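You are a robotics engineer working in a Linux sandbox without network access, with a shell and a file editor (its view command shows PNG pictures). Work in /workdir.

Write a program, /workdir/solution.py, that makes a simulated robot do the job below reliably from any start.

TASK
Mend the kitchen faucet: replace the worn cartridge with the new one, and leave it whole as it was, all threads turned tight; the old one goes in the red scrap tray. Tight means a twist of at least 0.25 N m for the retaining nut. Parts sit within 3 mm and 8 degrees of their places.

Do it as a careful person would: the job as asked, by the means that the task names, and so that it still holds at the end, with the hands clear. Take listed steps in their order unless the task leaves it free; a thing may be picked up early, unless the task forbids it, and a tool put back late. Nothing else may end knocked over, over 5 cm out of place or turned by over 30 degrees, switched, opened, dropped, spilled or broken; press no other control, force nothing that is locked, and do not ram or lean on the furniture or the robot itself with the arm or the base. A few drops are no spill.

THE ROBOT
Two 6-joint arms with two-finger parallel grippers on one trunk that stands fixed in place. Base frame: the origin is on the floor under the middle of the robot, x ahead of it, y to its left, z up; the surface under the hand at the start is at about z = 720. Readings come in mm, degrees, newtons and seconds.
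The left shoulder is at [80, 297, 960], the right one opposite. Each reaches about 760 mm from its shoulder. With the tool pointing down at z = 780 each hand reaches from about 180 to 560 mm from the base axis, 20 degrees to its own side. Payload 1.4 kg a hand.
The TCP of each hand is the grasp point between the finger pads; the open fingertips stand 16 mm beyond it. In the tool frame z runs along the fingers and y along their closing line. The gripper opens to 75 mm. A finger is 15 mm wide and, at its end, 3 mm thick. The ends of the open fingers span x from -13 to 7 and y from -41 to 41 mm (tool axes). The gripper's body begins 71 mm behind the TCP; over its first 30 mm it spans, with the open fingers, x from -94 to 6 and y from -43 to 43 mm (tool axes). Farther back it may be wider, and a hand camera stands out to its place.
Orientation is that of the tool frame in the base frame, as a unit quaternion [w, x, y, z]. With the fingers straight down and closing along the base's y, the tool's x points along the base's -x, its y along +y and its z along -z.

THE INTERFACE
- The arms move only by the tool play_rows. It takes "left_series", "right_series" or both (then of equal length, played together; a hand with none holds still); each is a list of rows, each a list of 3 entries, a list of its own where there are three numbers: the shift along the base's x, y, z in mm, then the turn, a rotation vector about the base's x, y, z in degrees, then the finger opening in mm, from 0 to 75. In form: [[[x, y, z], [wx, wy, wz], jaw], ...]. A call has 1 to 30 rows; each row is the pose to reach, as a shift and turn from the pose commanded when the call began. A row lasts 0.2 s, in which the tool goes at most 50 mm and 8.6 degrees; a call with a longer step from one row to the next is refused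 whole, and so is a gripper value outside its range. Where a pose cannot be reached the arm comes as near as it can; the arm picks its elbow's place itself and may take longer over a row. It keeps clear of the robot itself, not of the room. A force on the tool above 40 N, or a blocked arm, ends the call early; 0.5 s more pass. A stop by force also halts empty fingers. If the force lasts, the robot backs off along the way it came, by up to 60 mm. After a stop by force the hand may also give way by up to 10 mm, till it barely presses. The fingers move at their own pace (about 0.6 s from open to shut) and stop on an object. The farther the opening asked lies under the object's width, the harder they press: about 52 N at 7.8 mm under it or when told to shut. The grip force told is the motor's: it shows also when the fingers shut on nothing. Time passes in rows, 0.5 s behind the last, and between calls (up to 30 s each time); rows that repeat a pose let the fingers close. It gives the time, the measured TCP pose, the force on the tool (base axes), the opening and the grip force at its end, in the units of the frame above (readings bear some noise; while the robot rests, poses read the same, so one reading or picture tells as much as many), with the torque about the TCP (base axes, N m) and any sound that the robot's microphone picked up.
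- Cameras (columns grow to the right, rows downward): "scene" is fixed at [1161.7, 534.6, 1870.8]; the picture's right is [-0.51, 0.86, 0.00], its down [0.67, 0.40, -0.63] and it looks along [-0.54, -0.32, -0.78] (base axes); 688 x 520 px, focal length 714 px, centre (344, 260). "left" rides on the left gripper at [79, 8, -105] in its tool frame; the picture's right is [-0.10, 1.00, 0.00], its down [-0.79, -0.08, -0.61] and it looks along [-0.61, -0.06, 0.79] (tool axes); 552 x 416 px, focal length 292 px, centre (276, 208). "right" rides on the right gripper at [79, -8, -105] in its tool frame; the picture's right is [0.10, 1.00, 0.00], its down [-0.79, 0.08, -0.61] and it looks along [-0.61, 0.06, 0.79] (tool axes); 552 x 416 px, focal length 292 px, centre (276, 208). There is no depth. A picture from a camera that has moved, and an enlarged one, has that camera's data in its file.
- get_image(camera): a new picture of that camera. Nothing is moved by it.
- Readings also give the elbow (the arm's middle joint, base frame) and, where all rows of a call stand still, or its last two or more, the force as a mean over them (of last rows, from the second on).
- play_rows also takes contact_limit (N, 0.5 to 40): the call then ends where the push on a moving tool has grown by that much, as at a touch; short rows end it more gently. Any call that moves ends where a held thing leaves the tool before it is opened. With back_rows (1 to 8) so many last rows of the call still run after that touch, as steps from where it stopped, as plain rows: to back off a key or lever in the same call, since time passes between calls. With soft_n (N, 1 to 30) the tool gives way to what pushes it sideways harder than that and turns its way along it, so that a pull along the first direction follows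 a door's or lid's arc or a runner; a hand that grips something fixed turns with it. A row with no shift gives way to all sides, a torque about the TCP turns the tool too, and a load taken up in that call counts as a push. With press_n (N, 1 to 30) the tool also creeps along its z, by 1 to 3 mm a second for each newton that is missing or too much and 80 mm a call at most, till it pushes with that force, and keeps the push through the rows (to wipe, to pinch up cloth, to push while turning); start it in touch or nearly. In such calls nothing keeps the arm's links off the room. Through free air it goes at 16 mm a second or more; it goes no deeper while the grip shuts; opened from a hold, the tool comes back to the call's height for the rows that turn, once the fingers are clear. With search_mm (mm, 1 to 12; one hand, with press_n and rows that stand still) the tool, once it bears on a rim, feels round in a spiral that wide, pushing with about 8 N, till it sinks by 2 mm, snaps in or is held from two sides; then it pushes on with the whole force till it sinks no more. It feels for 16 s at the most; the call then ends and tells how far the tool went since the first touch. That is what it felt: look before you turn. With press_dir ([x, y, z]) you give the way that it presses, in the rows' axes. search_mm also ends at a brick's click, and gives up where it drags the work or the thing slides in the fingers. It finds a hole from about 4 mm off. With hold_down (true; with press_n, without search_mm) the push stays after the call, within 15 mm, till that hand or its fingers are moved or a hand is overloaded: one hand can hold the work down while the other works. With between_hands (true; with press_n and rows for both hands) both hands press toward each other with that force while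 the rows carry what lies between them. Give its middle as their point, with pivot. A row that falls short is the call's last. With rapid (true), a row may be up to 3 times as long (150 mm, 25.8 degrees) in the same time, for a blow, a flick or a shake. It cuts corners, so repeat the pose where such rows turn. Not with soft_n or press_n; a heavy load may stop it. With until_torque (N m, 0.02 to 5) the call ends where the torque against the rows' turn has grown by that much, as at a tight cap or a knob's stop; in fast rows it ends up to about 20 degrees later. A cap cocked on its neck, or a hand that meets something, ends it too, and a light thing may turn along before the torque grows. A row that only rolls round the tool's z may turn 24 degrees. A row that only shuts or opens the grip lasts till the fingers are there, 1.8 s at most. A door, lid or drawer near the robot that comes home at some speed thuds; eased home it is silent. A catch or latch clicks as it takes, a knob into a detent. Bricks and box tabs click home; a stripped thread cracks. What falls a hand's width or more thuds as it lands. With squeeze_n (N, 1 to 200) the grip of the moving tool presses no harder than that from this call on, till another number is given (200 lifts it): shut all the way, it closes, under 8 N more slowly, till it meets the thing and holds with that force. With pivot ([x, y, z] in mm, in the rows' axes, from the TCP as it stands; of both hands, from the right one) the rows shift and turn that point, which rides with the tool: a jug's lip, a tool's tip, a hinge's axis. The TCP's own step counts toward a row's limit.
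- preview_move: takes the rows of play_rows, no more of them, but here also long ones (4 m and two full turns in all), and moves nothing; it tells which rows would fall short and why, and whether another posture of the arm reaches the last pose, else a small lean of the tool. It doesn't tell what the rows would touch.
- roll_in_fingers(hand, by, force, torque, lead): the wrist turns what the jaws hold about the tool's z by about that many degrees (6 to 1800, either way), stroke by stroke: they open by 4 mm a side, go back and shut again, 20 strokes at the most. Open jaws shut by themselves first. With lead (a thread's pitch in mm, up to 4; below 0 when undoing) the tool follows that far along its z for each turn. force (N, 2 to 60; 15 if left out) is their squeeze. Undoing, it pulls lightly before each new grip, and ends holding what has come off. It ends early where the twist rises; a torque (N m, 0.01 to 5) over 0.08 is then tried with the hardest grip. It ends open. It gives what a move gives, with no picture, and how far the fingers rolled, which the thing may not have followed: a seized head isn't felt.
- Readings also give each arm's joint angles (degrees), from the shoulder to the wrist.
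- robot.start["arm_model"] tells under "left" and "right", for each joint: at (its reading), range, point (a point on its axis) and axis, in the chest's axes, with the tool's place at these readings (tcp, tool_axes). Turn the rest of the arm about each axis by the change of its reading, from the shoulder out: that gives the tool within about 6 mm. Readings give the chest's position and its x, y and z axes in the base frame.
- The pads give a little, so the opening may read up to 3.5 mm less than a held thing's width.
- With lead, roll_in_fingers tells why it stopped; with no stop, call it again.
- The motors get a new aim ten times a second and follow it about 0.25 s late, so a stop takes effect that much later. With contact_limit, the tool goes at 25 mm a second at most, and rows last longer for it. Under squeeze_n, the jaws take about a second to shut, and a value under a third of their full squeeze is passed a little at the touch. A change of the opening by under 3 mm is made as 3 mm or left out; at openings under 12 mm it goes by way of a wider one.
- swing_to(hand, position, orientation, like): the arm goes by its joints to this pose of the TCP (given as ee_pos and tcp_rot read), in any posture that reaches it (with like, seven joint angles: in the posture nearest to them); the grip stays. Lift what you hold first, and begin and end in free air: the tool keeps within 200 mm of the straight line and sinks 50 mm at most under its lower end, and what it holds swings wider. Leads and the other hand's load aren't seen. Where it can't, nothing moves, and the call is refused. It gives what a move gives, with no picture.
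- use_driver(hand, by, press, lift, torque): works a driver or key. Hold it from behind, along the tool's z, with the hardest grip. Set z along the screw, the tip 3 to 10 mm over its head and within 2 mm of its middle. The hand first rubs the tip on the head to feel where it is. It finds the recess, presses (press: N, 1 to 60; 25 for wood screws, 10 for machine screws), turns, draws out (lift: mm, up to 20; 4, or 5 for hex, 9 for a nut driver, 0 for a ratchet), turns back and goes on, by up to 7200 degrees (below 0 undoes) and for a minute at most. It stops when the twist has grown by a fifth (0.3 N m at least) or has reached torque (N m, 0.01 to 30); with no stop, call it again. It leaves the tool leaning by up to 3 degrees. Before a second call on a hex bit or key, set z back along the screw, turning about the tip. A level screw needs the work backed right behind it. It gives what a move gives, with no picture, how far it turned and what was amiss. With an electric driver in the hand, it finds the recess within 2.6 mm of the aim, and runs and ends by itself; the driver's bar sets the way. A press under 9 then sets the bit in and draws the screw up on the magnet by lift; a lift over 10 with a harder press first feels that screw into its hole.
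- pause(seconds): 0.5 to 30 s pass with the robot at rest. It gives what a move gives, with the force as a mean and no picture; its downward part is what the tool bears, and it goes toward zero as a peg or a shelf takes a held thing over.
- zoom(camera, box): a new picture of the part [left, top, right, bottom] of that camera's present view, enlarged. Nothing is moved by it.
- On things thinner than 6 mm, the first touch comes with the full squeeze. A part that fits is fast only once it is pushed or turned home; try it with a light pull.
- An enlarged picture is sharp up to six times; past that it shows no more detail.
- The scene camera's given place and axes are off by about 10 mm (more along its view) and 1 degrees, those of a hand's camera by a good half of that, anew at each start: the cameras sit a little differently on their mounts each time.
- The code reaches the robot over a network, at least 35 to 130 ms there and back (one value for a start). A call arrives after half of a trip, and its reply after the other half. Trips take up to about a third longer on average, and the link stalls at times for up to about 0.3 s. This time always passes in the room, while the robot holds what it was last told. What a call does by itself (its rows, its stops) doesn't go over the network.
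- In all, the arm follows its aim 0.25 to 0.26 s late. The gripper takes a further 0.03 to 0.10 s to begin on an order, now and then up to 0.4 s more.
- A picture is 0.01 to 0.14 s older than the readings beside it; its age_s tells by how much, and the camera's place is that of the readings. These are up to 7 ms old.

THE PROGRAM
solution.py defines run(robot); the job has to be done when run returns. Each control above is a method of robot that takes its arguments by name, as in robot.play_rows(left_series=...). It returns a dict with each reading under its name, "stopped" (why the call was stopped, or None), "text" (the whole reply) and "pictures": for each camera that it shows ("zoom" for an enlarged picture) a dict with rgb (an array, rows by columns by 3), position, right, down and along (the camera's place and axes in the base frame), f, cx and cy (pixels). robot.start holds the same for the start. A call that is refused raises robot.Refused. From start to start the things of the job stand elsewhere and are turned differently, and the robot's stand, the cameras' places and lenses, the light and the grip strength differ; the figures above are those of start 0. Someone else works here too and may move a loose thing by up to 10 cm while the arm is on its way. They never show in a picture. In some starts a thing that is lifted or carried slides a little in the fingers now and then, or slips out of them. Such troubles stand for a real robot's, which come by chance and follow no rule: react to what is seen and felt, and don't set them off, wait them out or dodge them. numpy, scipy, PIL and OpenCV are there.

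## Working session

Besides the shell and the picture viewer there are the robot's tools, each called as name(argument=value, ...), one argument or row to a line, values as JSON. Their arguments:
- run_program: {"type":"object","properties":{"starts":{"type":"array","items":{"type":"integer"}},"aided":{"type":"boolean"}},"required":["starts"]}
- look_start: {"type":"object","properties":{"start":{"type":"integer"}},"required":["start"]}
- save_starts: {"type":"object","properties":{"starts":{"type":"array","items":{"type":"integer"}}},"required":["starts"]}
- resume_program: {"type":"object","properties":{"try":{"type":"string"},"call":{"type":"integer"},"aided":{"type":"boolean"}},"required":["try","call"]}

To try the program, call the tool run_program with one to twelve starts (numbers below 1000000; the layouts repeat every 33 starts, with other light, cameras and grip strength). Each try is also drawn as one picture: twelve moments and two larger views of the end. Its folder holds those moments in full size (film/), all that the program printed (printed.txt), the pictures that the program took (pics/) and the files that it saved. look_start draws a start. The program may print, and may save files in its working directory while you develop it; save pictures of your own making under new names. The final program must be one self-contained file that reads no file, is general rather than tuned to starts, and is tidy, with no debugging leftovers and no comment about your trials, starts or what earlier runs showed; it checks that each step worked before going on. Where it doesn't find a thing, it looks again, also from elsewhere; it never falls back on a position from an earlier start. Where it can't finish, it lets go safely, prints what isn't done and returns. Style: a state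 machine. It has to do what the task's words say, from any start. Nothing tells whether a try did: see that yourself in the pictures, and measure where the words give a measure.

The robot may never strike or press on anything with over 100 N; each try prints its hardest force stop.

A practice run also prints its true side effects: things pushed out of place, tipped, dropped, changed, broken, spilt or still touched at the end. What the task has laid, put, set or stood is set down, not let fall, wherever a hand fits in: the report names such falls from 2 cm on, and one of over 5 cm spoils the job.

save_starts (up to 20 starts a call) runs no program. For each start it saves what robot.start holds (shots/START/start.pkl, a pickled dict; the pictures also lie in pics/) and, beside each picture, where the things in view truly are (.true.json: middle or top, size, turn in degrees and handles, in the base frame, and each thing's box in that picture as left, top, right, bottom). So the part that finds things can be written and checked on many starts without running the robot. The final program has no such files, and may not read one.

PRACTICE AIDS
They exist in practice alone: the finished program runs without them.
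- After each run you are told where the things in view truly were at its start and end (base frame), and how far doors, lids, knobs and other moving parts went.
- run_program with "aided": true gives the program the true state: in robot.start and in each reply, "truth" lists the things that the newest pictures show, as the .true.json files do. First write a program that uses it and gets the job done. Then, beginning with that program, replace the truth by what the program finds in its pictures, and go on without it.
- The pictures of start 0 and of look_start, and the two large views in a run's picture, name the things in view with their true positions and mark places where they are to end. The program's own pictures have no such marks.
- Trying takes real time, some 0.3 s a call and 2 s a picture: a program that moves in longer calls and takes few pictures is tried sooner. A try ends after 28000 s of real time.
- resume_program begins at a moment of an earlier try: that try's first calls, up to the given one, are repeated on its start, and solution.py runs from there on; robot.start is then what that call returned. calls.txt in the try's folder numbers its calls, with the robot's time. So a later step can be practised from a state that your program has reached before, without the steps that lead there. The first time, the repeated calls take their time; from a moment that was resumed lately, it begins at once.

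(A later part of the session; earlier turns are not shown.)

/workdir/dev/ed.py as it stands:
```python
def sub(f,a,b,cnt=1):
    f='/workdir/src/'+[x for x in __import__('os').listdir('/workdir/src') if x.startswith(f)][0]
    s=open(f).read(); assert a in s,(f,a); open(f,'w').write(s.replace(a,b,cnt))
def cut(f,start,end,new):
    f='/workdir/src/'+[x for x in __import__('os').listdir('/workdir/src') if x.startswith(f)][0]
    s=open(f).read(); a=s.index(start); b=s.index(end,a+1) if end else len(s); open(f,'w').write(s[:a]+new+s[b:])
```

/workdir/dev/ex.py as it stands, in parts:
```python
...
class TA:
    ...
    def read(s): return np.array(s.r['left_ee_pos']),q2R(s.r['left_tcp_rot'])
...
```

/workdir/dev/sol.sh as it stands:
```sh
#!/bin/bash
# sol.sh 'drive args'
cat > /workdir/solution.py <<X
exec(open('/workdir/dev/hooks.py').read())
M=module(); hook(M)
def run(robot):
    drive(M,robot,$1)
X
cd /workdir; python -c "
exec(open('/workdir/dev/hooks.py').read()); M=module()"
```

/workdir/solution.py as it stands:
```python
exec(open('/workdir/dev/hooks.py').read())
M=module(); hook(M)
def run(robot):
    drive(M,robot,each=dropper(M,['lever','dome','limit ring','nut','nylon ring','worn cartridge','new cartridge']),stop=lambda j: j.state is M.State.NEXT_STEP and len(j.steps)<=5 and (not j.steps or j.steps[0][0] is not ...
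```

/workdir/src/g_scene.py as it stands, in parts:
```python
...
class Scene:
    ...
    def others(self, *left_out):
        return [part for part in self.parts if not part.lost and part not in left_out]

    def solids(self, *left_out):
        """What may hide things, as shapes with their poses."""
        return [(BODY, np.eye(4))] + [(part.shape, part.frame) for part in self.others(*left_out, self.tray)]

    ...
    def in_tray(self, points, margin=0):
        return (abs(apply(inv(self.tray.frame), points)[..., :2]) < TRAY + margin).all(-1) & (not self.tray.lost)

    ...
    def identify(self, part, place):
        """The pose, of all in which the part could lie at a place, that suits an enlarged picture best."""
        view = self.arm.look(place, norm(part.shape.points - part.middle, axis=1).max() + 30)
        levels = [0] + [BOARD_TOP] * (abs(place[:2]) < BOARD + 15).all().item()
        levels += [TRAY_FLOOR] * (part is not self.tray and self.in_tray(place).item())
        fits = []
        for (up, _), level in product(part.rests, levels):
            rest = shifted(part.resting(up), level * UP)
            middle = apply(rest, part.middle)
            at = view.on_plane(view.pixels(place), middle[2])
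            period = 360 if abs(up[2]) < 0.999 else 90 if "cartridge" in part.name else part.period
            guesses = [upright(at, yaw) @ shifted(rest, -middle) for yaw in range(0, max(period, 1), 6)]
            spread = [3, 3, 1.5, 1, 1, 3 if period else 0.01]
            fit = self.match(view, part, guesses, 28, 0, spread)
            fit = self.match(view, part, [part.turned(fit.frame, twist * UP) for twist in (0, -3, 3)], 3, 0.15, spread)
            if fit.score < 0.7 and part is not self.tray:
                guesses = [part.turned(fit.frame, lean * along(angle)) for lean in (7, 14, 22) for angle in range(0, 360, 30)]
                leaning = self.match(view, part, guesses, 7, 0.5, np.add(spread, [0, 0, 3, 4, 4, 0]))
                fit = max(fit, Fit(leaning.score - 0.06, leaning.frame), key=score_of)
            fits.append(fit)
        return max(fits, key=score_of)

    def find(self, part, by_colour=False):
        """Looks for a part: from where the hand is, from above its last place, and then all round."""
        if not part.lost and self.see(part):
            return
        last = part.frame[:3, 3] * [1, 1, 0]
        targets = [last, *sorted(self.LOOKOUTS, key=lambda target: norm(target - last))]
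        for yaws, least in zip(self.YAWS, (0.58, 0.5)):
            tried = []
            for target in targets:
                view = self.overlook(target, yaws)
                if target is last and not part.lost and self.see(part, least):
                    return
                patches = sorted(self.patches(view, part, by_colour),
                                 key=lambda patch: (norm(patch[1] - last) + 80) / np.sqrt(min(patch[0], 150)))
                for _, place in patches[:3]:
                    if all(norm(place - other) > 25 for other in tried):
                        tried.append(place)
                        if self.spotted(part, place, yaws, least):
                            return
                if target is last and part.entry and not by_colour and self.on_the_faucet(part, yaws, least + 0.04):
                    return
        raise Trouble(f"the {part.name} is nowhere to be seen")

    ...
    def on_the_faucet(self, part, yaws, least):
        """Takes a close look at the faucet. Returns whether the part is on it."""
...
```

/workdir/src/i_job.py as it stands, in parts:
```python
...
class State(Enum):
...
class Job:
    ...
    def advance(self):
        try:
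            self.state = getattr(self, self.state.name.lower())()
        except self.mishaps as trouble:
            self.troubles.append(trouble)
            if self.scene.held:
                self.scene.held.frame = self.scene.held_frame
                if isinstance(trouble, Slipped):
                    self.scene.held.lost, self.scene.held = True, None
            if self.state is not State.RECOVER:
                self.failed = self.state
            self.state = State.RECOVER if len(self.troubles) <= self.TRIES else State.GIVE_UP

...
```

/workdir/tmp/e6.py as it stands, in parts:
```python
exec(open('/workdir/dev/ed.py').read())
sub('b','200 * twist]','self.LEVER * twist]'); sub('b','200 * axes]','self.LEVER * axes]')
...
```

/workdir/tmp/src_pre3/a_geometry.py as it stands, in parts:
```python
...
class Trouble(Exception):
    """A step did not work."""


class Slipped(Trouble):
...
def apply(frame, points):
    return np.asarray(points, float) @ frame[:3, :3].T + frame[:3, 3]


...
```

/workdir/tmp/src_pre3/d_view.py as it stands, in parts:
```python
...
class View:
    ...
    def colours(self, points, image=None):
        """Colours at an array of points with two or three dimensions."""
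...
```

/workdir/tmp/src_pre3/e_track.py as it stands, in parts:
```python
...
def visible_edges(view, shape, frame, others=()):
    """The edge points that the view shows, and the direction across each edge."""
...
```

```bash
cd /workdir; cat > tmp/e7.py <<'X'
exec(open('/workdir/dev/ed.py').read())
sub('g','''    def find(self, part, by_colour=False):''','''    def likeness(self, view, part, frame):
        """From 0 to 1, whether a shape that suits the picture may be the part: by its colour and where it lies."""
        points, across = visible_edges(view, part.shape, frame, self.solids(part))
        middle = apply(frame, part.middle)
        possible = (part in (self.tray, self.new) or (abs(middle[:2]) < BOARD + 10).all() or self.in_tray(middle, 10)
                    or norm(self.GRID[self.bare] - middle * [1, 1, 0], axis=1).min() < 30)
        taken = any(norm(apply(other.frame, other.middle) - middle) < 12
                    for other in self.others(part, self.tray) if not other.on_faucet)
        if taken or not possible or len(points) < 20:
            return 0.0
        coloured = [part.colour(view.colours(points + side * across, view.smooth)) for side in (-1.5, 1.5)]
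        return min(1.0, 0.5 + 2 * np.any(coloured, 0).mean())

    def find(self, part, by_colour=False):''')
sub('g','''            fits.append(fit)
''','''            fits.append(Fit(fit.score * self.likeness(view, part, fit.frame), fit.frame))
''')
sub('g','zip(self.YAWS, (0.58, 0.5))','zip(self.YAWS, (0.55, 0.48))')
sub('g','self.on_the_faucet(part, yaws, least + 0.04)','self.on_the_faucet(part, yaws, least + 0.07)')
sub('g','raise Trouble(f"the {part.name} is nowhere to be seen")','raise Missing(f"the {part.name} is nowhere to be seen")')
sub('a','''    """A step did not work."""

''','''    """A step did not work. Its weight tells how much of the patience with that step it uses up."""

    weight = 1


class Missing(Trouble):
    """A thing was looked for from all sides in vain."""

    weight = 4

''')
sub('i','''            self.state = State.RECOVER if len(self.troubles) <= self.TRIES else State.GIVE_UP''',
'''            spent = sum(getattr(trouble, "weight", 1) for trouble in self.troubles)
            self.state = State.RECOVER if spent <= self.TRIES else State.GIVE_UP''')
X
python tmp/e7.py; dev/sol.sh "strict=False"; cat solution.py; cat tmp/col.py | head -60; ls runs | tail -30
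```

```text
exec(open('/workdir/dev/hooks.py').read())
M=module(); hook(M)
def run(robot):
    drive(M,robot,strict=False)
exec(open('/workdir/dev/hooks.py').read())
M=module(); globals().update({k:v for k,v in M.__dict__.items() if not k.startswith('__')})
R={}
for run in (27,31,32):
  for d in sorted(glob.glob('/workdir/runs/%03d_start*'%run)):
    s=d.split('start')[1]; V=views(M,run,s); J=jobs(M,run,s); byn={v.n:v for v in V}; seen=set()
    g=pickle.load(open(J[0][1],'rb')).arm.model
    for n,f in J:
        v=byn.get(n)
        if v is None or 'see/look_at' not in v.who or n in seen: continue
        seen.add(n); job=pickle.load(open(f,'rb'))
        if not hasattr(g,'gains'): v.rgb=(v.rgb*white_balance(g.picture['rgb'])).astype('f4'); v.smooth=cv2.GaussianBlur(v.rgb,(0,0),.7); v.fields={}
        for p in ([job.part] if job.part else [job.scene.new]):
            if p.on_faucet or p.lost or job.state.name=='RECOVER': continue
            P,A=visible_edges(v,p.shape,p.frame)
            if len(P)<20: continue
            C=np.array([v.colours(P+k*A,v.smooth) for k in(-1.5,1.5)])
            R.setdefault(p.name,[]).append([c(C).any(0).mean() for c in(is_pale,is_red,is_blue,is_olive,is_brass)]+[run,int(s),n,p.fallen])
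        v.free()
pickle.dump(R,open('/tmp/col.pkl','wb'))
for k,a in R.items():
    a=np.array(a); print(k,len(a)); 
    for q in(0,10,50,90,100): print('  ',q,np.percentile(a[:,:5],q,axis=0))
026_start3
027_start0
027_start11
027_start13
027_start14
027_start16
027_start17
027_start18
027_start2
027_start3
027_start4
027_start5
027_start6
030_start11
031_start0
031_start11
031_start13
031_start14
031_start18
031_start3
031_start34
031_start40
031_start41
031_start42
031_start6
031_start72
032_start0
032_start1
032_start7
032_start8
```

run_program(
  starts=[11,35,37,38,43,45,48,49,50,52,67,74],
)

```text
start 11: the program ran to its end; ended at 921 s after 493 calls; force stops 0; side effects: none; picture: runs/033_start11/film.png
truly, at the start (base frame, mm): new cartridge middle [506.0, -81.0, 760.0], turned -58.0 degrees; dome cover middle [530.0, 70.0, 817.0], turned 180.0 degrees; lever handle middle [530.0, 106.0, 857.0], turned 180.0 degrees; red scrap tray top [380.0, -80.0, 724.0], turned 177.0 degrees; scrap tray middle [380.0, -80.0, 737.0], turned 177.0 degrees; faucet leaflet middle [693.0, -285.0, 853.0], turned -178.0 degrees
truly, at the end (base frame, mm): dome cover middle [530.0, 70.0, 817.0], turned -178.0 degrees; lever handle middle [531.0, 107.0, 857.0], turned 178.0 degrees; worn cartridge middle [385.0, -81.0, 764.0], turned 149.0 degrees; red scrap tray top [380.0, -80.0, 724.0], turned 177.0 degrees; scrap tray middle [380.0, -80.0, 737.0], turned 177.0 degrees; short edge trim middle [757.0, 75.0, 740.0], turned -90.0 degrees; long edge trim middle [809.0, 75.0, 740.0], turned -90.0 degrees
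TROUBLE at 274 nylon ring the nylon ring is not where it was
TROUBLE at 295 nylon ring the nylon ring cannot be made out in the fingers
The faucet is mended, and the worn cartridge is in the scrap tray.

start 35: the program ran to its end; ended at 924 s after 488 calls; force stops 0; side effects: none; picture: runs/033_start35/film.png
truly, at the start (base frame, mm): new cartridge middle [654.0, 59.0, 760.0], turned -60.0 degrees; dome cover middle [530.0, 170.0, 817.0], turned 180.0 degrees; lever handle middle [530.0, 206.0, 857.0], turned -180.0 degrees; red scrap tray top [380.0, 20.0, 724.0], turned 177.0 degrees; scrap tray middle [380.0, 20.0, 737.0], turned 177.0 degrees; faucet leaflet middle [627.0, -189.0, 853.0], turned 176.0 degrees
truly, at the end (base frame, mm): dome cover middle [530.0, 170.0, 817.0], turned -179.0 degrees; lever handle middle [531.0, 206.0, 857.0], turned 180.0 degrees; worn cartridge middle [381.0, 20.0, 764.0], turned 151.0 degrees; red scrap tray top [380.0, 20.0, 724.0], turned 177.0 degrees; scrap tray middle [380.0, 20.0, 737.0], turned 177.0 degrees; short edge trim middle [757.0, 175.0, 740.0], turned -90.0 degrees; long edge trim middle [809.0, 175.0, 740.0], turned -90.0 degrees
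TROUBLE at 239 new cartridge the fingers have not got the new cartridge
The faucet is mended, and the worn cartridge is in the scrap tray.

start 37: the program ran to its end; ended at 804 s after 408 calls; force stops 0; side effects: none; picture: runs/033_start37/film.png
truly, at the start (base frame, mm): new cartridge middle [471.0, -42.0, 760.0], turned 8.0 degrees; dome cover middle [430.0, 120.0, 817.0], turned 180.0 degrees; lever handle middle [430.0, 156.0, 857.0], turned -180.0 degrees; red scrap tray top [280.0, -30.0, 724.0], turned 177.0 degrees; scrap tray middle [280.0, -30.0, 737.0], turned 177.0 degrees; faucet leaflet middle [543.0, -231.0, 853.0], turned -176.0 degrees
truly, at the end (base frame, mm): dome cover middle [430.0, 120.0, 817.0], turned 178.0 degrees; lever handle middle [431.0, 156.0, 857.0], turned -180.0 degrees; worn cartridge middle [279.0, -29.0, 764.0], turned 149.0 degrees; red scrap tray top [280.0, -30.0, 724.0], turned 177.0 degrees; scrap tray middle [280.0, -30.0, 737.0], turned 177.0 degrees; short edge trim middle [657.0, 125.0, 740.0], turned -90.0 degrees; long edge trim middle [709.0, 125.0, 740.0], turned -90.0 degrees; faucet leaflet middle [543.0, -231.0, 853.0], turned -176.0 degrees
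The faucet is mended, and the worn cartridge is in the scrap tray.

start 38: the program ran to its end; ended at 803 s after 405 calls; force stops 0; side effects: none; picture: runs/033_start38/film.png
truly, at the start (base frame, mm): new cartridge middle [512.0, 29.0, 760.0], turned 135.0 degrees; dome cover middle [430.0, 120.0, 817.0], turned 180.0 degrees; lever handle middle [430.0, 156.0, 857.0], turned 180.0 degrees; red scrap tray top [280.0, -30.0, 724.0], turned 177.0 degrees; scrap tray middle [280.0, -30.0, 737.0], turned 177.0 degrees; short edge trim middle [657.0, 125.0, 740.0], turned -90.0 degrees; faucet leaflet middle [596.0, -275.0, 853.0], turned 167.0 degrees
truly, at the end (base frame, mm): dome cover middle [430.0, 120.0, 817.0], turned -180.0 degrees; lever handle middle [432.0, 156.0, 857.0], turned 178.0 degrees; worn cartridge middle [280.0, -27.0, 764.0], turned 140.0 degrees; red scrap tray top [280.0, -30.0, 724.0], turned 177.0 degrees; scrap tray middle [280.0, -30.0, 737.0], turned 177.0 degrees; short edge trim middle [657.0, 125.0, 740.0], turned -90.0 degrees; long edge trim middle [709.0, 125.0, 740.0], turned -90.0 degrees; faucet leaflet middle [596.0, -275.0, 853.0], turned 167.0 degrees
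The faucet is mended, and the worn cartridge is in the scrap tray.

start 43: the program ran to its end; ended at 839 s after 417 calls; force stops 0; side effects: none; picture: runs/033_start43/film.png
truly, at the start (base frame, mm): new cartridge middle [560.0, 4.0, 760.0], turned -127.0 degrees; dome cover middle [430.0, 120.0, 817.0], turned 180.0 degrees; lever handle middle [430.0, 156.0, 857.0], turned 180.0 degrees; red scrap tray top [280.0, -30.0, 724.0], turned 177.0 degrees; scrap tray middle [280.0, -30.0, 737.0], turned 177.0 degrees; faucet leaflet middle [586.0, -223.0, 853.0], turned -176.0 degrees; short edge trim middle [657.0, 125.0, 740.0], turned -90.0 degrees
truly, at the end (base frame, mm): dome cover middle [430.0, 120.0, 817.0], turned -179.0 degrees; lever handle middle [431.0, 156.0, 857.0], turned 179.0 degrees; worn cartridge middle [280.0, -30.0, 764.0], turned 139.0 degrees; red scrap tray top [280.0, -30.0, 724.0], turned 177.0 degrees; scrap tray middle [280.0, -30.0, 737.0], turned 177.0 degrees; short edge trim middle [657.0, 125.0, 740.0], turned -90.0 degrees; long edge trim middle [709.0, 125.0, 740.0], turned -90.0 degrees
The faucet is mended, and the worn cartridge is in the scrap tray.

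start 45: the program ran to its end; ended at 793 s after 412 calls; force stops 0; side effects: none; picture: runs/033_start45/film.png
truly, at the start (base frame, mm): new cartridge middle [600.0, 0.0, 760.0], turned -115.0 degrees; dome cover middle [430.0, 170.0, 817.0], turned 180.0 degrees; lever handle middle [430.0, 206.0, 857.0], turned 180.0 degrees; red scrap tray top [280.0, 20.0, 724.0], turned 177.0 degrees; scrap tray middle [280.0, 20.0, 737.0], turned 177.0 degrees; faucet leaflet middle [422.0, -178.0, 853.0], turned 171.0 degrees
truly, at the end (base frame, mm): dome cover middle [430.0, 170.0, 817.0], turned 171.0 degrees; lever handle middle [432.0, 206.0, 857.0], turned 178.0 degrees; worn cartridge middle [280.0, 24.0, 764.0], turned 131.0 degrees; red scrap tray top [280.0, 20.0, 724.0], turned 177.0 degrees; scrap tray middle [280.0, 20.0, 737.0], turned 177.0 degrees; faucet leaflet middle [408.0, -207.0, 853.0], turned 179.0 degrees; short edge trim middle [657.0, 175.0, 740.0], turned -90.0 degrees; long edge trim middle [709.0, 175.0, 740.0], turned -90.0 degrees
The faucet is mended, and the worn cartridge is in the scrap tray.

start 48: the program ran to its end; ended at 831 s after 418 calls; force stops 0; side effects: none; picture: runs/033_start48/film.png
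truly, at the start (base frame, mm): new cartridge middle [591.0, 15.0, 760.0], turned 176.0 degrees; dome cover middle [480.0, 120.0, 817.0], turned 180.0 degrees; lever handle middle [480.0, 156.0, 857.0], turned 180.0 degrees; red scrap tray top [330.0, -30.0, 724.0], turned 177.0 degrees; scrap tray middle [330.0, -30.0, 737.0], turned 177.0 degrees; faucet leaflet middle [568.0, -260.0, 853.0], turned 178.0 degrees
truly, at the end (base frame, mm): dome cover middle [480.0, 120.0, 817.0], turned -170.0 degrees; lever handle middle [480.0, 156.0, 857.0], turned -180.0 degrees; worn cartridge middle [335.0, -29.0, 764.0], turned 131.0 degrees; red scrap tray top [330.0, -30.0, 724.0], turned 177.0 degrees; scrap tray middle [330.0, -30.0, 737.0], turned 177.0 degrees; short edge trim middle [707.0, 125.0, 740.0], turned -90.0 degrees; faucet leaflet middle [568.0, -260.0, 853.0], turned 178.0 degrees; long edge trim middle [759.0, 125.0, 740.0], turned -90.0 degrees
The faucet is mended, and the worn cartridge is in the scrap tray.

start 49: the program ran to its end; ended at 836 s after 444 calls; force stops 0; side effects: none; picture: runs/033_start49/film.png
truly, at the start (base frame, mm): new cartridge middle [675.0, -59.0, 760.0], turned -159.0 degrees; dome cover middle [480.0, 120.0, 817.0], turned 180.0 degrees; lever handle middle [480.0, 156.0, 857.0], turned -180.0 degrees; red scrap tray top [330.0, -30.0, 724.0], turned 177.0 degrees; scrap tray middle [330.0, -30.0, 737.0], turned 177.0 degrees; faucet leaflet middle [579.0, -239.0, 853.0], turned -178.0 degrees
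truly, at the end (base frame, mm): dome cover middle [480.0, 120.0, 817.0], turned 171.0 degrees; lever handle middle [479.0, 156.0, 857.0], turned -179.0 degrees; worn cartridge middle [330.0, -29.0, 764.0], turned 129.0 degrees; red scrap tray top [330.0, -30.0, 724.0], turned 177.0 degrees; scrap tray middle [330.0, -30.0, 737.0], turned 177.0 degrees; short edge trim middle [707.0, 125.0, 740.0], turned -90.0 degrees; long edge trim middle [759.0, 125.0, 740.0], turned -90.0 degrees; faucet leaflet middle [579.0, -239.0, 853.0], turned -178.0 degrees
TROUBLE at 220 new cartridge the hand cannot get at the new cartridge
The faucet is mended, and the worn cartridge is in the scrap tray.

start 50: the program ran to its end; ended at 796 s after 405 calls; force stops 0; side effects: none; picture: runs/033_start50/film.png
truly, at the start (base frame, mm): new cartridge middle [330.0, 268.0, 760.0], turned 98.0 degrees; dome cover middle [430.0, 170.0, 817.0], turned 180.0 degrees; lever handle middle [430.0, 206.0, 857.0], turned 180.0 degrees; red scrap tray top [280.0, 20.0, 724.0], turned 177.0 degrees; scrap tray middle [280.0, 20.0, 737.0], turned 177.0 degrees; faucet leaflet middle [500.0, -167.0, 853.0], turned -180.0 degrees
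truly, at the end (base frame, mm): dome cover middle [430.0, 170.0, 817.0], turned -180.0 degrees; lever handle middle [432.0, 206.0, 857.0], turned 178.0 degrees; worn cartridge middle [281.0, 18.0, 764.0], turned 141.0 degrees; red scrap tray top [280.0, 20.0, 724.0], turned 177.0 degrees; scrap tray middle [280.0, 20.0, 737.0], turned 177.0 degrees; short edge trim middle [657.0, 175.0, 740.0], turned -90.0 degrees; long edge trim middle [709.0, 175.0, 740.0], turned -90.0 degrees; faucet leaflet middle [500.0, -167.0, 853.0], turned -180.0 degrees; tee spacer middle [765.0, 165.0, 745.0], turned 180.0 degrees; tee spacer middle [765.0, 220.0, 745.0], turned 180.0 degrees
The faucet is mended, and the worn cartridge is in the scrap tray.

start 52: the program ran to its end; ended at 794 s after 401 calls; force stops 0; side effects: none; picture: runs/033_start52/film.png
truly, at the start (base frame, mm): new cartridge middle [619.0, 76.0, 760.0], turned 112.0 degrees; dome cover middle [480.0, 120.0, 817.0], turned 180.0 degrees; lever handle middle [480.0, 156.0, 857.0], turned 180.0 degrees; red scrap tray top [527.0, -38.0, 724.0], turned 94.0 degrees; scrap tray middle [527.0, -38.0, 737.0], turned 94.0 degrees; faucet leaflet middle [604.0, -245.0, 853.0], turned -178.0 degrees
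truly, at the end (base frame, mm): dome cover middle [480.0, 120.0, 817.0], turned -180.0 degrees; lever handle middle [481.0, 156.0, 857.0], turned 179.0 degrees; worn cartridge middle [530.0, -38.0, 764.0], turned -151.0 degrees; red scrap tray top [527.0, -38.0, 724.0], turned 94.0 degrees; scrap tray middle [527.0, -38.0, 737.0], turned 94.0 degrees; short edge trim middle [707.0, 125.0, 740.0], turned -90.0 degrees; long edge trim middle [759.0, 125.0, 740.0], turned -90.0 degrees
The faucet is mended, and the worn cartridge is in the scrap tray.

start 67: the program ran to its end; ended at 813 s after 404 calls; force stops 0; side effects: none; picture: runs/033_start67/film.png
truly, at the start (base frame, mm): new cartridge middle [424.0, -4.0, 760.0], turned -120.0 degrees; dome cover middle [430.0, 120.0, 817.0], turned 180.0 degrees; lever handle middle [430.0, 156.0, 857.0], turned 180.0 degrees; red scrap tray top [280.0, -30.0, 724.0], turned 177.0 degrees; scrap tray middle [280.0, -30.0, 737.0], turned 177.0 degrees; faucet leaflet middle [572.0, -237.0, 853.0], turned -174.0 degrees; short edge trim middle [657.0, 125.0, 740.0], turned -90.0 degrees
truly, at the end (base frame, mm): dome cover middle [430.0, 120.0, 817.0], turned -180.0 degrees; lever handle middle [432.0, 156.0, 857.0], turned 178.0 degrees; worn cartridge middle [281.0, -29.0, 764.0], turned 149.0 degrees; red scrap tray top [280.0, -30.0, 724.0], turned 177.0 degrees; scrap tray middle [280.0, -30.0, 737.0], turned 177.0 degrees; short edge trim middle [657.0, 125.0, 740.0], turned -90.0 degrees; faucet leaflet middle [572.0, -237.0, 853.0], turned -174.0 degrees; long edge trim middle [709.0, 125.0, 740.0], turned -90.0 degrees
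The faucet is mended, and the worn cartridge is in the scrap tray.

start 74: the program ran to its end; ended at 785 s after 418 calls; force stops 0; side effects: none; picture: runs/033_start74/film.png
truly, at the start (base frame, mm): new cartridge middle [491.0, -35.0, 760.0], turned 146.0 degrees; dome cover middle [530.0, 120.0, 817.0], turned 180.0 degrees; lever handle middle [530.0, 156.0, 857.0], turned -180.0 degrees; red scrap tray top [380.0, -30.0, 724.0], turned 177.0 degrees; scrap tray middle [380.0, -30.0, 737.0], turned 177.0 degrees; faucet leaflet middle [560.0, -206.0, 853.0], turned -179.0 degrees
truly, at the end (base frame, mm): dome cover middle [530.0, 120.0, 817.0], turned -169.0 degrees; lever handle middle [532.0, 156.0, 857.0], turned 178.0 degrees; worn cartridge middle [382.0, -28.0, 764.0], turned 132.0 degrees; red scrap tray top [380.0, -30.0, 724.0], turned 177.0 degrees; scrap tray middle [380.0, -30.0, 737.0], turned 177.0 degrees; short edge trim middle [757.0, 125.0, 740.0], turned -90.0 degrees; faucet leaflet middle [560.0, -206.0, 853.0], turned -179.0 degrees; long edge trim middle [809.0, 125.0, 740.0], turned -90.0 degrees
TROUBLE at 344 nut the arm cannot get where it should
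The faucet is mended, and the worn cartridge is in the scrap tray.
```

```bash
cd /workdir; cat dev/lg.py dev/show.py dev/pick.py; python dev/lg.py 33 11 255 310 | cut -c1-230
```

```text
"""lg.py run start first last [regex to drop]: compact log."""
import sys,re,glob
d=glob.glob('/workdir/runs/%03d_start%s'%(int(sys.argv[1]),sys.argv[2]))[0]; a,b=int(sys.argv[3]),int(sys.argv[4]); n=0
for l in open(d+'/log.txt'):
    m=re.match(r'\s*(?:#|== |fit@)(\d+)',l); n=int(m.group(1)) if m else n
    if a<=n<=b and not(len(sys.argv)>5 and re.search(sys.argv[5],l)):
        l=re.sub(r'\s+',' ',l).replace('[ ','[').replace(' ]',']').replace('advance/','').replace('look_at/faucet_in ','').replace('. ',' ').replace('.]',']').replace(',','').strip()
        print(l[:210])
"""show.py run start first_call last_call [cols width]: montage of the program's pictures with its fits."""
import sys; exec(open('/workdir/dev/hooks.py').read())
run,start,a,b=int(sys.argv[1]),sys.argv[2],int(sys.argv[3]),int(sys.argv[4]); cols,w=(int(x) for x in (sys.argv[5:7] or (4,490)))
M=module(); d=glob.glob('/workdir/runs/%03d_start%s'%(run,start))[0]
F=pickle.load(open(d+'/fits.pkl','rb')) if os.path.exists(d+'/fits.pkl') else []
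ims=[]
for v in views(M,run,start):
    if not a<=v.n<=b: continue
    im=overlay(M,v,[],'%d %s'%(v.n,v.who)); fs=[f for f in F if f[0]==v.n]
    best=[max(g,key=lambda f:f[2]) for g in ([f for f in fs if f[3]],[f for f in fs if not f[3]]) if g] if 'spot' not in v.who and 'overlook' not in v.who else fs
    for n,U,sc,g in best if not os.environ.get('RAW') else []:
        for u in U: cv2.circle(im,(int(u[0]*16-4),int(u[1]*16-4)),14,(255,0,255) if g else (0,255,0),-1,cv2.LINE_AA,3)
        if len(U): cv2.putText(im,'%.2f'%sc,(int(U[:,0].max()*2),int(U[:,1].mean()*2)),0,1,(255,0,255) if g else (0,255,0),2)
    ims.append(im)
step=max(1,-(-len(ims)//30)); mont(ims[::step],'/workdir/tmp/m.png',cols,w)
"""pick.py cols width run:start:call ...: montage of chosen pictures with fits."""
import sys; exec(open('/workdir/dev/hooks.py').read())
M=module(); ims=[]; cache={}
for a in sys.argv[3:]:
    run,start,n=a.split(':'); run=int(run); n=int(n)
    d=glob.glob('/workdir/runs/%03d_start%s'%(run,start))[0]
    if d not in cache: cache[d]=views(M,run,start),pickle.load(open(d+'/fits.pkl','rb'))
    V,F=cache[d]; v=min(V,key=lambda v:abs(v.n-n))
    im=overlay(M,v,[],'%s:%d %s'%(start,v.n,v.who)); fs=[f for f in F if f[0]==v.n]
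    best=[max(g,key=lambda f:f[2]) for g in ([f for f in fs if f[3]],[f for f in fs if not f[3]]) if g]
    for n,U,sc,g in best if not os.environ.get('RAW') else []:
        for u in U: cv2.circle(im,(int(u[0]*16-4),int(u[1]*16-4)),14,(255,0,255) if g else (0,255,0),-1,cv2.LINE_AA,3)
        if len(U): cv2.putText(im,'%.2f'%sc,(int(U[:,0].max()*2),int(U[:,1].mean()*2)),0,1,(255,0,255) if g else (0,255,0),2)
    ims.append(im)
mont(ims,'/workdir/tmp/m.png',int(sys.argv[1]),int(sys.argv[2]))
#255 473s grip/rest p [-220.8 -62.3 54.4] [-30.5 24.3 0.3] e [0.5 -0.8 -0.3] F [-0.9 -0.8 1.8] Mz -0.02 gap 22.6
== 255 LIFT new cartridge [cpu 61]
#256 474s lift p [-221.5 -61.4 80.1] [-30.6 24.2 0.4] e [-0.2 0 -2] F [0.2 0.2 -1.1] Mz 0.01 gap 22.6
fit@257 lift/see_held [-220.21 -61.9 25.9] [111.6 -1.7 0.8] score 0.74 n 237
== 257 MOUNT new cartridge [cpu 61]
#258 478s mount p [-2.6 1.6 157.1] [-51.8 25.9 0.2] e [-0.9 -0.8 2.2] F [0.0 -0.8 -0.4] Mz -0.01 gap 22.6
fit@259 group [-0.63 -1.59 -0.33] [-0.1 0.2 -0.1] score 0.75 n 342
fit@259 mount/see_held [-0.36 -0.46 103.77] [91.1 -0.8 -0.2] score 0.73 n 238
#260 480s mount/settle p [-2.7 2.9 152.7] [-52.3 25.8 -0] e [-1 0.3 0.6] F [1.2 0.1 -0.6] Mz 0.04 gap 22.6
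#261 481s mount p [-4 5.7 142.7] [-52.5 31.5 -0.1] e [-0.5 0.6 -3.7] F [2.5 -0.1 -1.0] Mz -0.01 gap 22.6
fit@262 group [0.61 -0.27 1.12] [-0.1 0.2 -0.1] score 0.76 n 311
fit@262 mount/see_held [-0.4 -2.3 87.21] [89.8 4.1 -3.3] score 0.73 n 238
#263 483s mount/settle p [-3.5 6 144.4] [-52.3 32.1 -0.3] e [0.1 0.8 -2.1] F [0.9 -0.5 -0.6] Mz 0.03 gap 22.6
#264 484s mount/settle p [-3.3 5.7 145.3] [-52.3 32.2 -0.2] e [0.3 0.5 -1.2] F [0.0 -0.3 -1.1] Mz -0.01 gap 22.6
#265 490s mount/press p [-3 1.6 112.4] [-52.3 26.9 -0.6] e [-1.5 -1.2 -34.7] F [-2.8 1.4 3.3] Mz -0.01 gap 22.6
fit@266 group [-0.96 -2.13 -0.91] [-0.3 0.2 -0.1] score 0.80 n 304
fit@266 mount/see_held [0.62 -0.07 59.81] [90.4 0.6 -0.1] score 0.66 n 178
== 266 PUSH_HOME new cartridge [cpu 63]
== 266 RELEASE new cartridge [cpu 63]
#267 492s release/let_go p [-1.4 3.1 114.8] [-52.1 26.8 -0.5] e [-1.4 -1.5 0.4] F [-2.5 0.7 -0.4] Mz 0.01 gap 22.6
#268 494s grip/rest p [0.2 2.4 114.7] [-52.2 26.9 -0.3] e [0.2 -2.2 0.3] F [-0.4 2.0 -0.4] Mz 0.02 gap 43.6
#269 495s release/back_off p [-7.8 12.8 165.9] [-52.1 26.9 -0.1] e [0.8 -3.2 -2.2] F [1.9 -0.9 -0.3] Mz 0.04 gap 43.6
== 269 CHECK new cartridge [cpu 63]
fit@270 group [0.5 0.13 0.5] [-0 0.1 -0] score 0.76 n 320
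fit@270 find/see [0.8 -0.9 59.24] [89.9 0.1 0.1] score 0.79 n 230
fit@270 see/cartridge_turn [0.49 -0.24 59.96] [90.1 0.1 -0.1] score 0.80 n 241
== 270 NEXT_STEP new cartridge [cpu 64]
== 270 TAKE nylon ring [cpu 64]
#271 500s take p [-233.2 3.8 77.8] [-30.3 20.5 -0.1] e [2.6 -2.7 0.8] F [-1.1 0.4 0.2] Mz 0.02 gap 58.6
fit@272 take/see [-223.52 0.01 -0.49] [89.9 -0.2 0.1] score 0.95 n 192
fit@272 take/see [-223.15 -0.24 -0.98] [89.9 -0 -0.1] score 0.95 n 192
fit@272 take/see [-224.65 0.77 1.01] [89.9 -0.4 0.6] score 0.92 n 192
#273 504s take p [-227.6 2.3 22.1] [-30.1 19.7 0.1] e [-0.8 0.5 -0.1] F [-0.6 1.4 1.2] Mz 0.01 gap 58.6
fit@274 take/see [-216.28 -17.06 2.7] [89.9 -0.2 0.1] score 0.05 n 181
fit@274 take/see [-216.09 -16.3 -1.59] [89.9 -0.2 0.1] score 0.03 n 189
fit@274 take/see [-218.02 -14.96 6.69] [89.9 -0.3 0.2] score 0.09 n 184
!! TROUBLE Trouble('the nylon ring is not where it was')
== 274 RECOVER nylon ring [cpu 65]
#275 505s grip/rest p [-227.6 2.3 22.2] [-30.2 19.8 0.1] e [-0.8 0.5 0] F [-0.3 0.9 0.7] Mz -0.01 gap 58.6
#276 507s recover/back_off p [-236.2 6.9 76.3] [-30.5 20 0] e [-0 -0.3 -1] F [-0.1 -0.3 -1.0] Mz 0.0 gap 58.6
== 276 CHECK nylon ring [cpu 65]
fit@277 find/see [-217.05 -16.65 1.56] [89.9 -0.2 0.1] score 0.01 n 192
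fit@277 find/see [-239.5 -3.84 -6.04] [89.9 -0.2 0.1] score 0.01 n 193
fit@277 find/see [-212.77 -5.9 5.08] [89.9 -0.2 0.1] score 0.03 n 191
#278 510s find/overlook p [-251.1 30.9 200.7] [-41.8 0.6 0.1] e [1.1 -0.6 -0.7] F [-0.2 0.7 0.2] Mz 0.0 gap 58.6
fit@280 find/see [-241.25 0.7 -1.27] [89.9 -0.2 0.1] score 0.05 n 195
fit@280 find/see [-240.53 -0.09 -5.23] [89.9 -0.2 0.1] score 0.05 n 195
fit@280 find/see [-216.71 -10.7 4.39] [89.9 -0.2 0.1] score 0.04 n 194
#281 513s spotted/overlook p [-212.5 -3.8 215.4] [-41.8 0.6 0.1] e [-0.9 -0.3 -1] F [-1.6 0.8 -0.6] Mz -0.02 gap 58.6
fit@283 spotted/identify [-179.96 -37.02 -0.11] [-0 0 -0.1] score 0.96 n 186
fit@283 spotted/identify [-179.96 -37 -0.06] [3 0 0] score 0.97 n 186
fit@283 spotted/identify [-149.56 -34.05 19.48] [82.8 -90 -4.6] score 0.37 n 35
fit@283 spotted/identify [-152.9 -33.25 19.24] [-120.6 -90 -159.2] score 0.32 n 43
fit@283 spotted/identify [-150.01 -32.65 18.53] [27.3 -69.1 52.4] score 0.35 n 35
fit@284 spotted/see [-179.98 -37 -0.09] [3 0 -0] score 0.96 n 186
fit@284 spotted/see [-179.68 -37.3 -1.11] [3 -0.1 -0.2] score 0.96 n 186
fit@284 spotted/see [-180.29 -36.69 0.99] [3 0.2 0.1] score 0.96 n 186
== 284 TAKE nylon ring [cpu 69]
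#285 519s take p [-205.2 -38.7 71.2] [3 35.7 -0.2] e [-0.8 -0.4 1.3] F [0.0 0.2 0.5] Mz 0.02 gap 58.6
fit@286 take/see [-178.29 -38.49 0.64] [3 -0.1 -0.1] score 0.92 n 190
fit@286 take/see [-177.7 -38.48 0.26] [3 -0.3 -0.1] score 0.92 n 190
fit@286 take/see [-178.92 -38.5 1.04] [3 0.1 -0.1] score 0.93 n 190
#287 523s take p [-185.6 -36.9 22.7] [3.2 36.1 0.1] e [0.1 2 0.6] F [-1.1 0.4 1.4] Mz 0.03 gap 58.6
fit@288 take/see [-178.17 -38.39 0.18] [3 -0.1 -0.1] score 0.87 n 182
fit@288 take/see [-177.48 -38.39 -0.09] [3 -0.3 -0.1] score 0.86 n 183
fit@288 take/see [-179.03 -38.37 0.54] [3 0.2 -0.1] score 0.86 n 180
#289 524s take/settle p [-183.8 -36.6 19.7] [3.2 36.1 0.3] e [0.1 2 0.5] F [-1.2 -0.2 0.8] Mz 0.02 gap 58.6
#290 525s take/settle p [-183.6 -38.4 19] [3.1 36.1 0.2] e [0.3 0.3 -0.2] F [-0.2 0.8 1.6] Mz 0.01 gap 58.6
#291 527s grip/rest p [-183.2 -37.8 19] [3.2 36.2 -0.1] e [0.7 0.8 -0.2] F [0.7 0.2 -0.7] Mz 0.01 gap 37.6
== 291 LIFT nylon ring [cpu 70]
#292 529s lift p [-182.7 -38.5 47.3] [3.2 36.2 -0.1] e [1.1 0.1 -1.3] F [0.1 0.4 -1.3] Mz -0.01 gap 37.6
fit@293 lift/see_held [-177.94 -38.43 28.87] [3 0.2 -0.2] score 0.83 n 148
== 293 MOUNT nylon ring [cpu 70]
#294 532s mount p [-2.6 2 173.1] [-29.8 37.2 -0.4] e [1.4 -0.5 2.2] F [-0.7 0.5 0.6] Mz 0.04 gap 37.4
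fit@295 group [0.19 0.96 0.5] [0.1 0.4 0.5] score 0.68 n 449
fit@295 mount/see_held [0.1 -1.48 154.64] [-30.2 -0.7 -0.6] score 0.18 n 156
fit@295 mount/see_held [5.98 8.7 164.57] [-30.1 20.9 -0] score 0.26 n 58
fit@295 mount/see_held [6.42 9.38 164.66] [-30.1 21.5 -0] score 0.27 n 56
!! TROUBLE Trouble('the nylon ring cannot be made out in the fingers')
== 295 RECOVER nylon ring [cpu 71]
== 295 LIFT nylon ring [cpu 71]
fit@296 group [0.14 0.93 0.41] [0.1 0.5 0.5] score 0.70 n 449
fit@296 lift/see_held [-0.1 -1.48 154.76] [-30.1 -0.4 -0.6] score 0.21 n 157
fit@296 lift/see_held [0.91 7.86 152.49] [-30.4 18.1 -0.7] score 0.19 n 115
fit@296 lift/see_held [0.5 7.59 151.97] [-30.3 18.1 -0.6] score 0.26 n 118
== 296 PUT_ASIDE nylon ring [cpu 72]
#297 538s put_aside p [-210.3 36.8 60.7] [-49.9 36 0.1] e [0.5 1.2 -1.7] F [0.2 0.7 0.4] Mz 0.02 gap 37.4
fit@299 set_down/see_held [-207.69 33.43 41.3] [-49.8 0.1 -0.1] score 0.16 n 150
fit@299 set_down/see_held [-203.1 27.84 39.31] [-50.2 -25.4 0.8] score 0.44 n 164
fit@299 set_down/see_held [-203.01 27.74 39.25] [-50.2 -25.4 0.9] score 0.44 n 166
#300 541s put_aside/set_down p [-208.7 31.9 35.9] [-49.8 10.8 -0.4] e [-0.3 -1.3 0.2] F [-0.4 1.0 -0.7] Mz -0.02 gap 37.4
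#301 544s set_down/press p [-209.6 31.6 30.3] [-49.8 10.5 -0.6] e [-1.2 -1.5 -5.3] F [-0.3 0.4 0.0] Mz -0.04 gap 37.4
== 301 RELEASE nylon ring [cpu 74]
#302 545s release/let_go p [-209.6 31.6 31.1] [-49.8 10.5 -0.6] e [-1.2 -1.5 0.8] F [0.2 -1.0 -0.3] Mz 0.02 gap 37.4
#303 547s grip/rest p [-209.5 31.8 31.2] [-49.5 10.5 -0.6] e [-1.1 -1.3 0.9] F [0.3 0.1 -0.8] Mz -0.02 gap 58.3
#304 548s release/back_off p [-212.5 36.3 88.8] [-49.3 10.4 -0.7] e [-0.7 -1.5 2] F [-1.0 -0.1 -1.1] Mz -0.03 gap 58.3
== 304 CHECK nylon ring [cpu 74]
fit@305 find/see [-207.19 25.01 6.13] [-50.4 0.4 -0] score 0.51 n 193
fit@305 find/see [-205.11 20.29 -1.03] [-50.4 -0 0.1] score 0.95 n 193
fit@305 find/see [-209.79 28.31 10.47] [-50.4 -0 -0.1] score 0.33 n 193
== 305 TAKE nylon ring [cpu 74]
#306 552s take p [-221.6 32.1 73.3] [-40.5 27.7 -0.1] e [-1.7 -0.6 1.5] F [0.3 -0.1 1.2] Mz 0.02 gap 58.3
fit@307 take/see [-204.38 19.49 -1.91] [-50.4 -0.4 0.1] score 0.94 n 191
fit@307 take/see [-203.97 19.12 -2.39] [-50.4 -0.6 0.1] score 0.93 n 191
fit@307 take/see [-205.2 20.23 -0.97] [-50.4 0 0] score 0.92 n 191
#308 556s take p [-211 22.4 22] [-40.8 28.1 0.1] e [-2.1 -0.8 1.7] F [0.1 0.4 0.8] Mz -0.01 gap 58.3
fit@309 take/see [-205.21 18.04 -2.73] [-50.4 -0.5 0.1] score 0.90 n 189
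fit@309 take/see [-204.86 17.71 -3.01] [-50.4 -0.7 0.1] score 0.89 n 189
fit@309 take/see [-205.73 18.53 -2.31] [-50.4 -0.2 0] score 0.90 n 189
#310 557s take/settle p [-209.6 20.7 18.2] [-40.8 28.1 0.1] e [-1 -0.2 1.4] F [-0.3 1.2 0.6] Mz 0.0 gap 58.3
```

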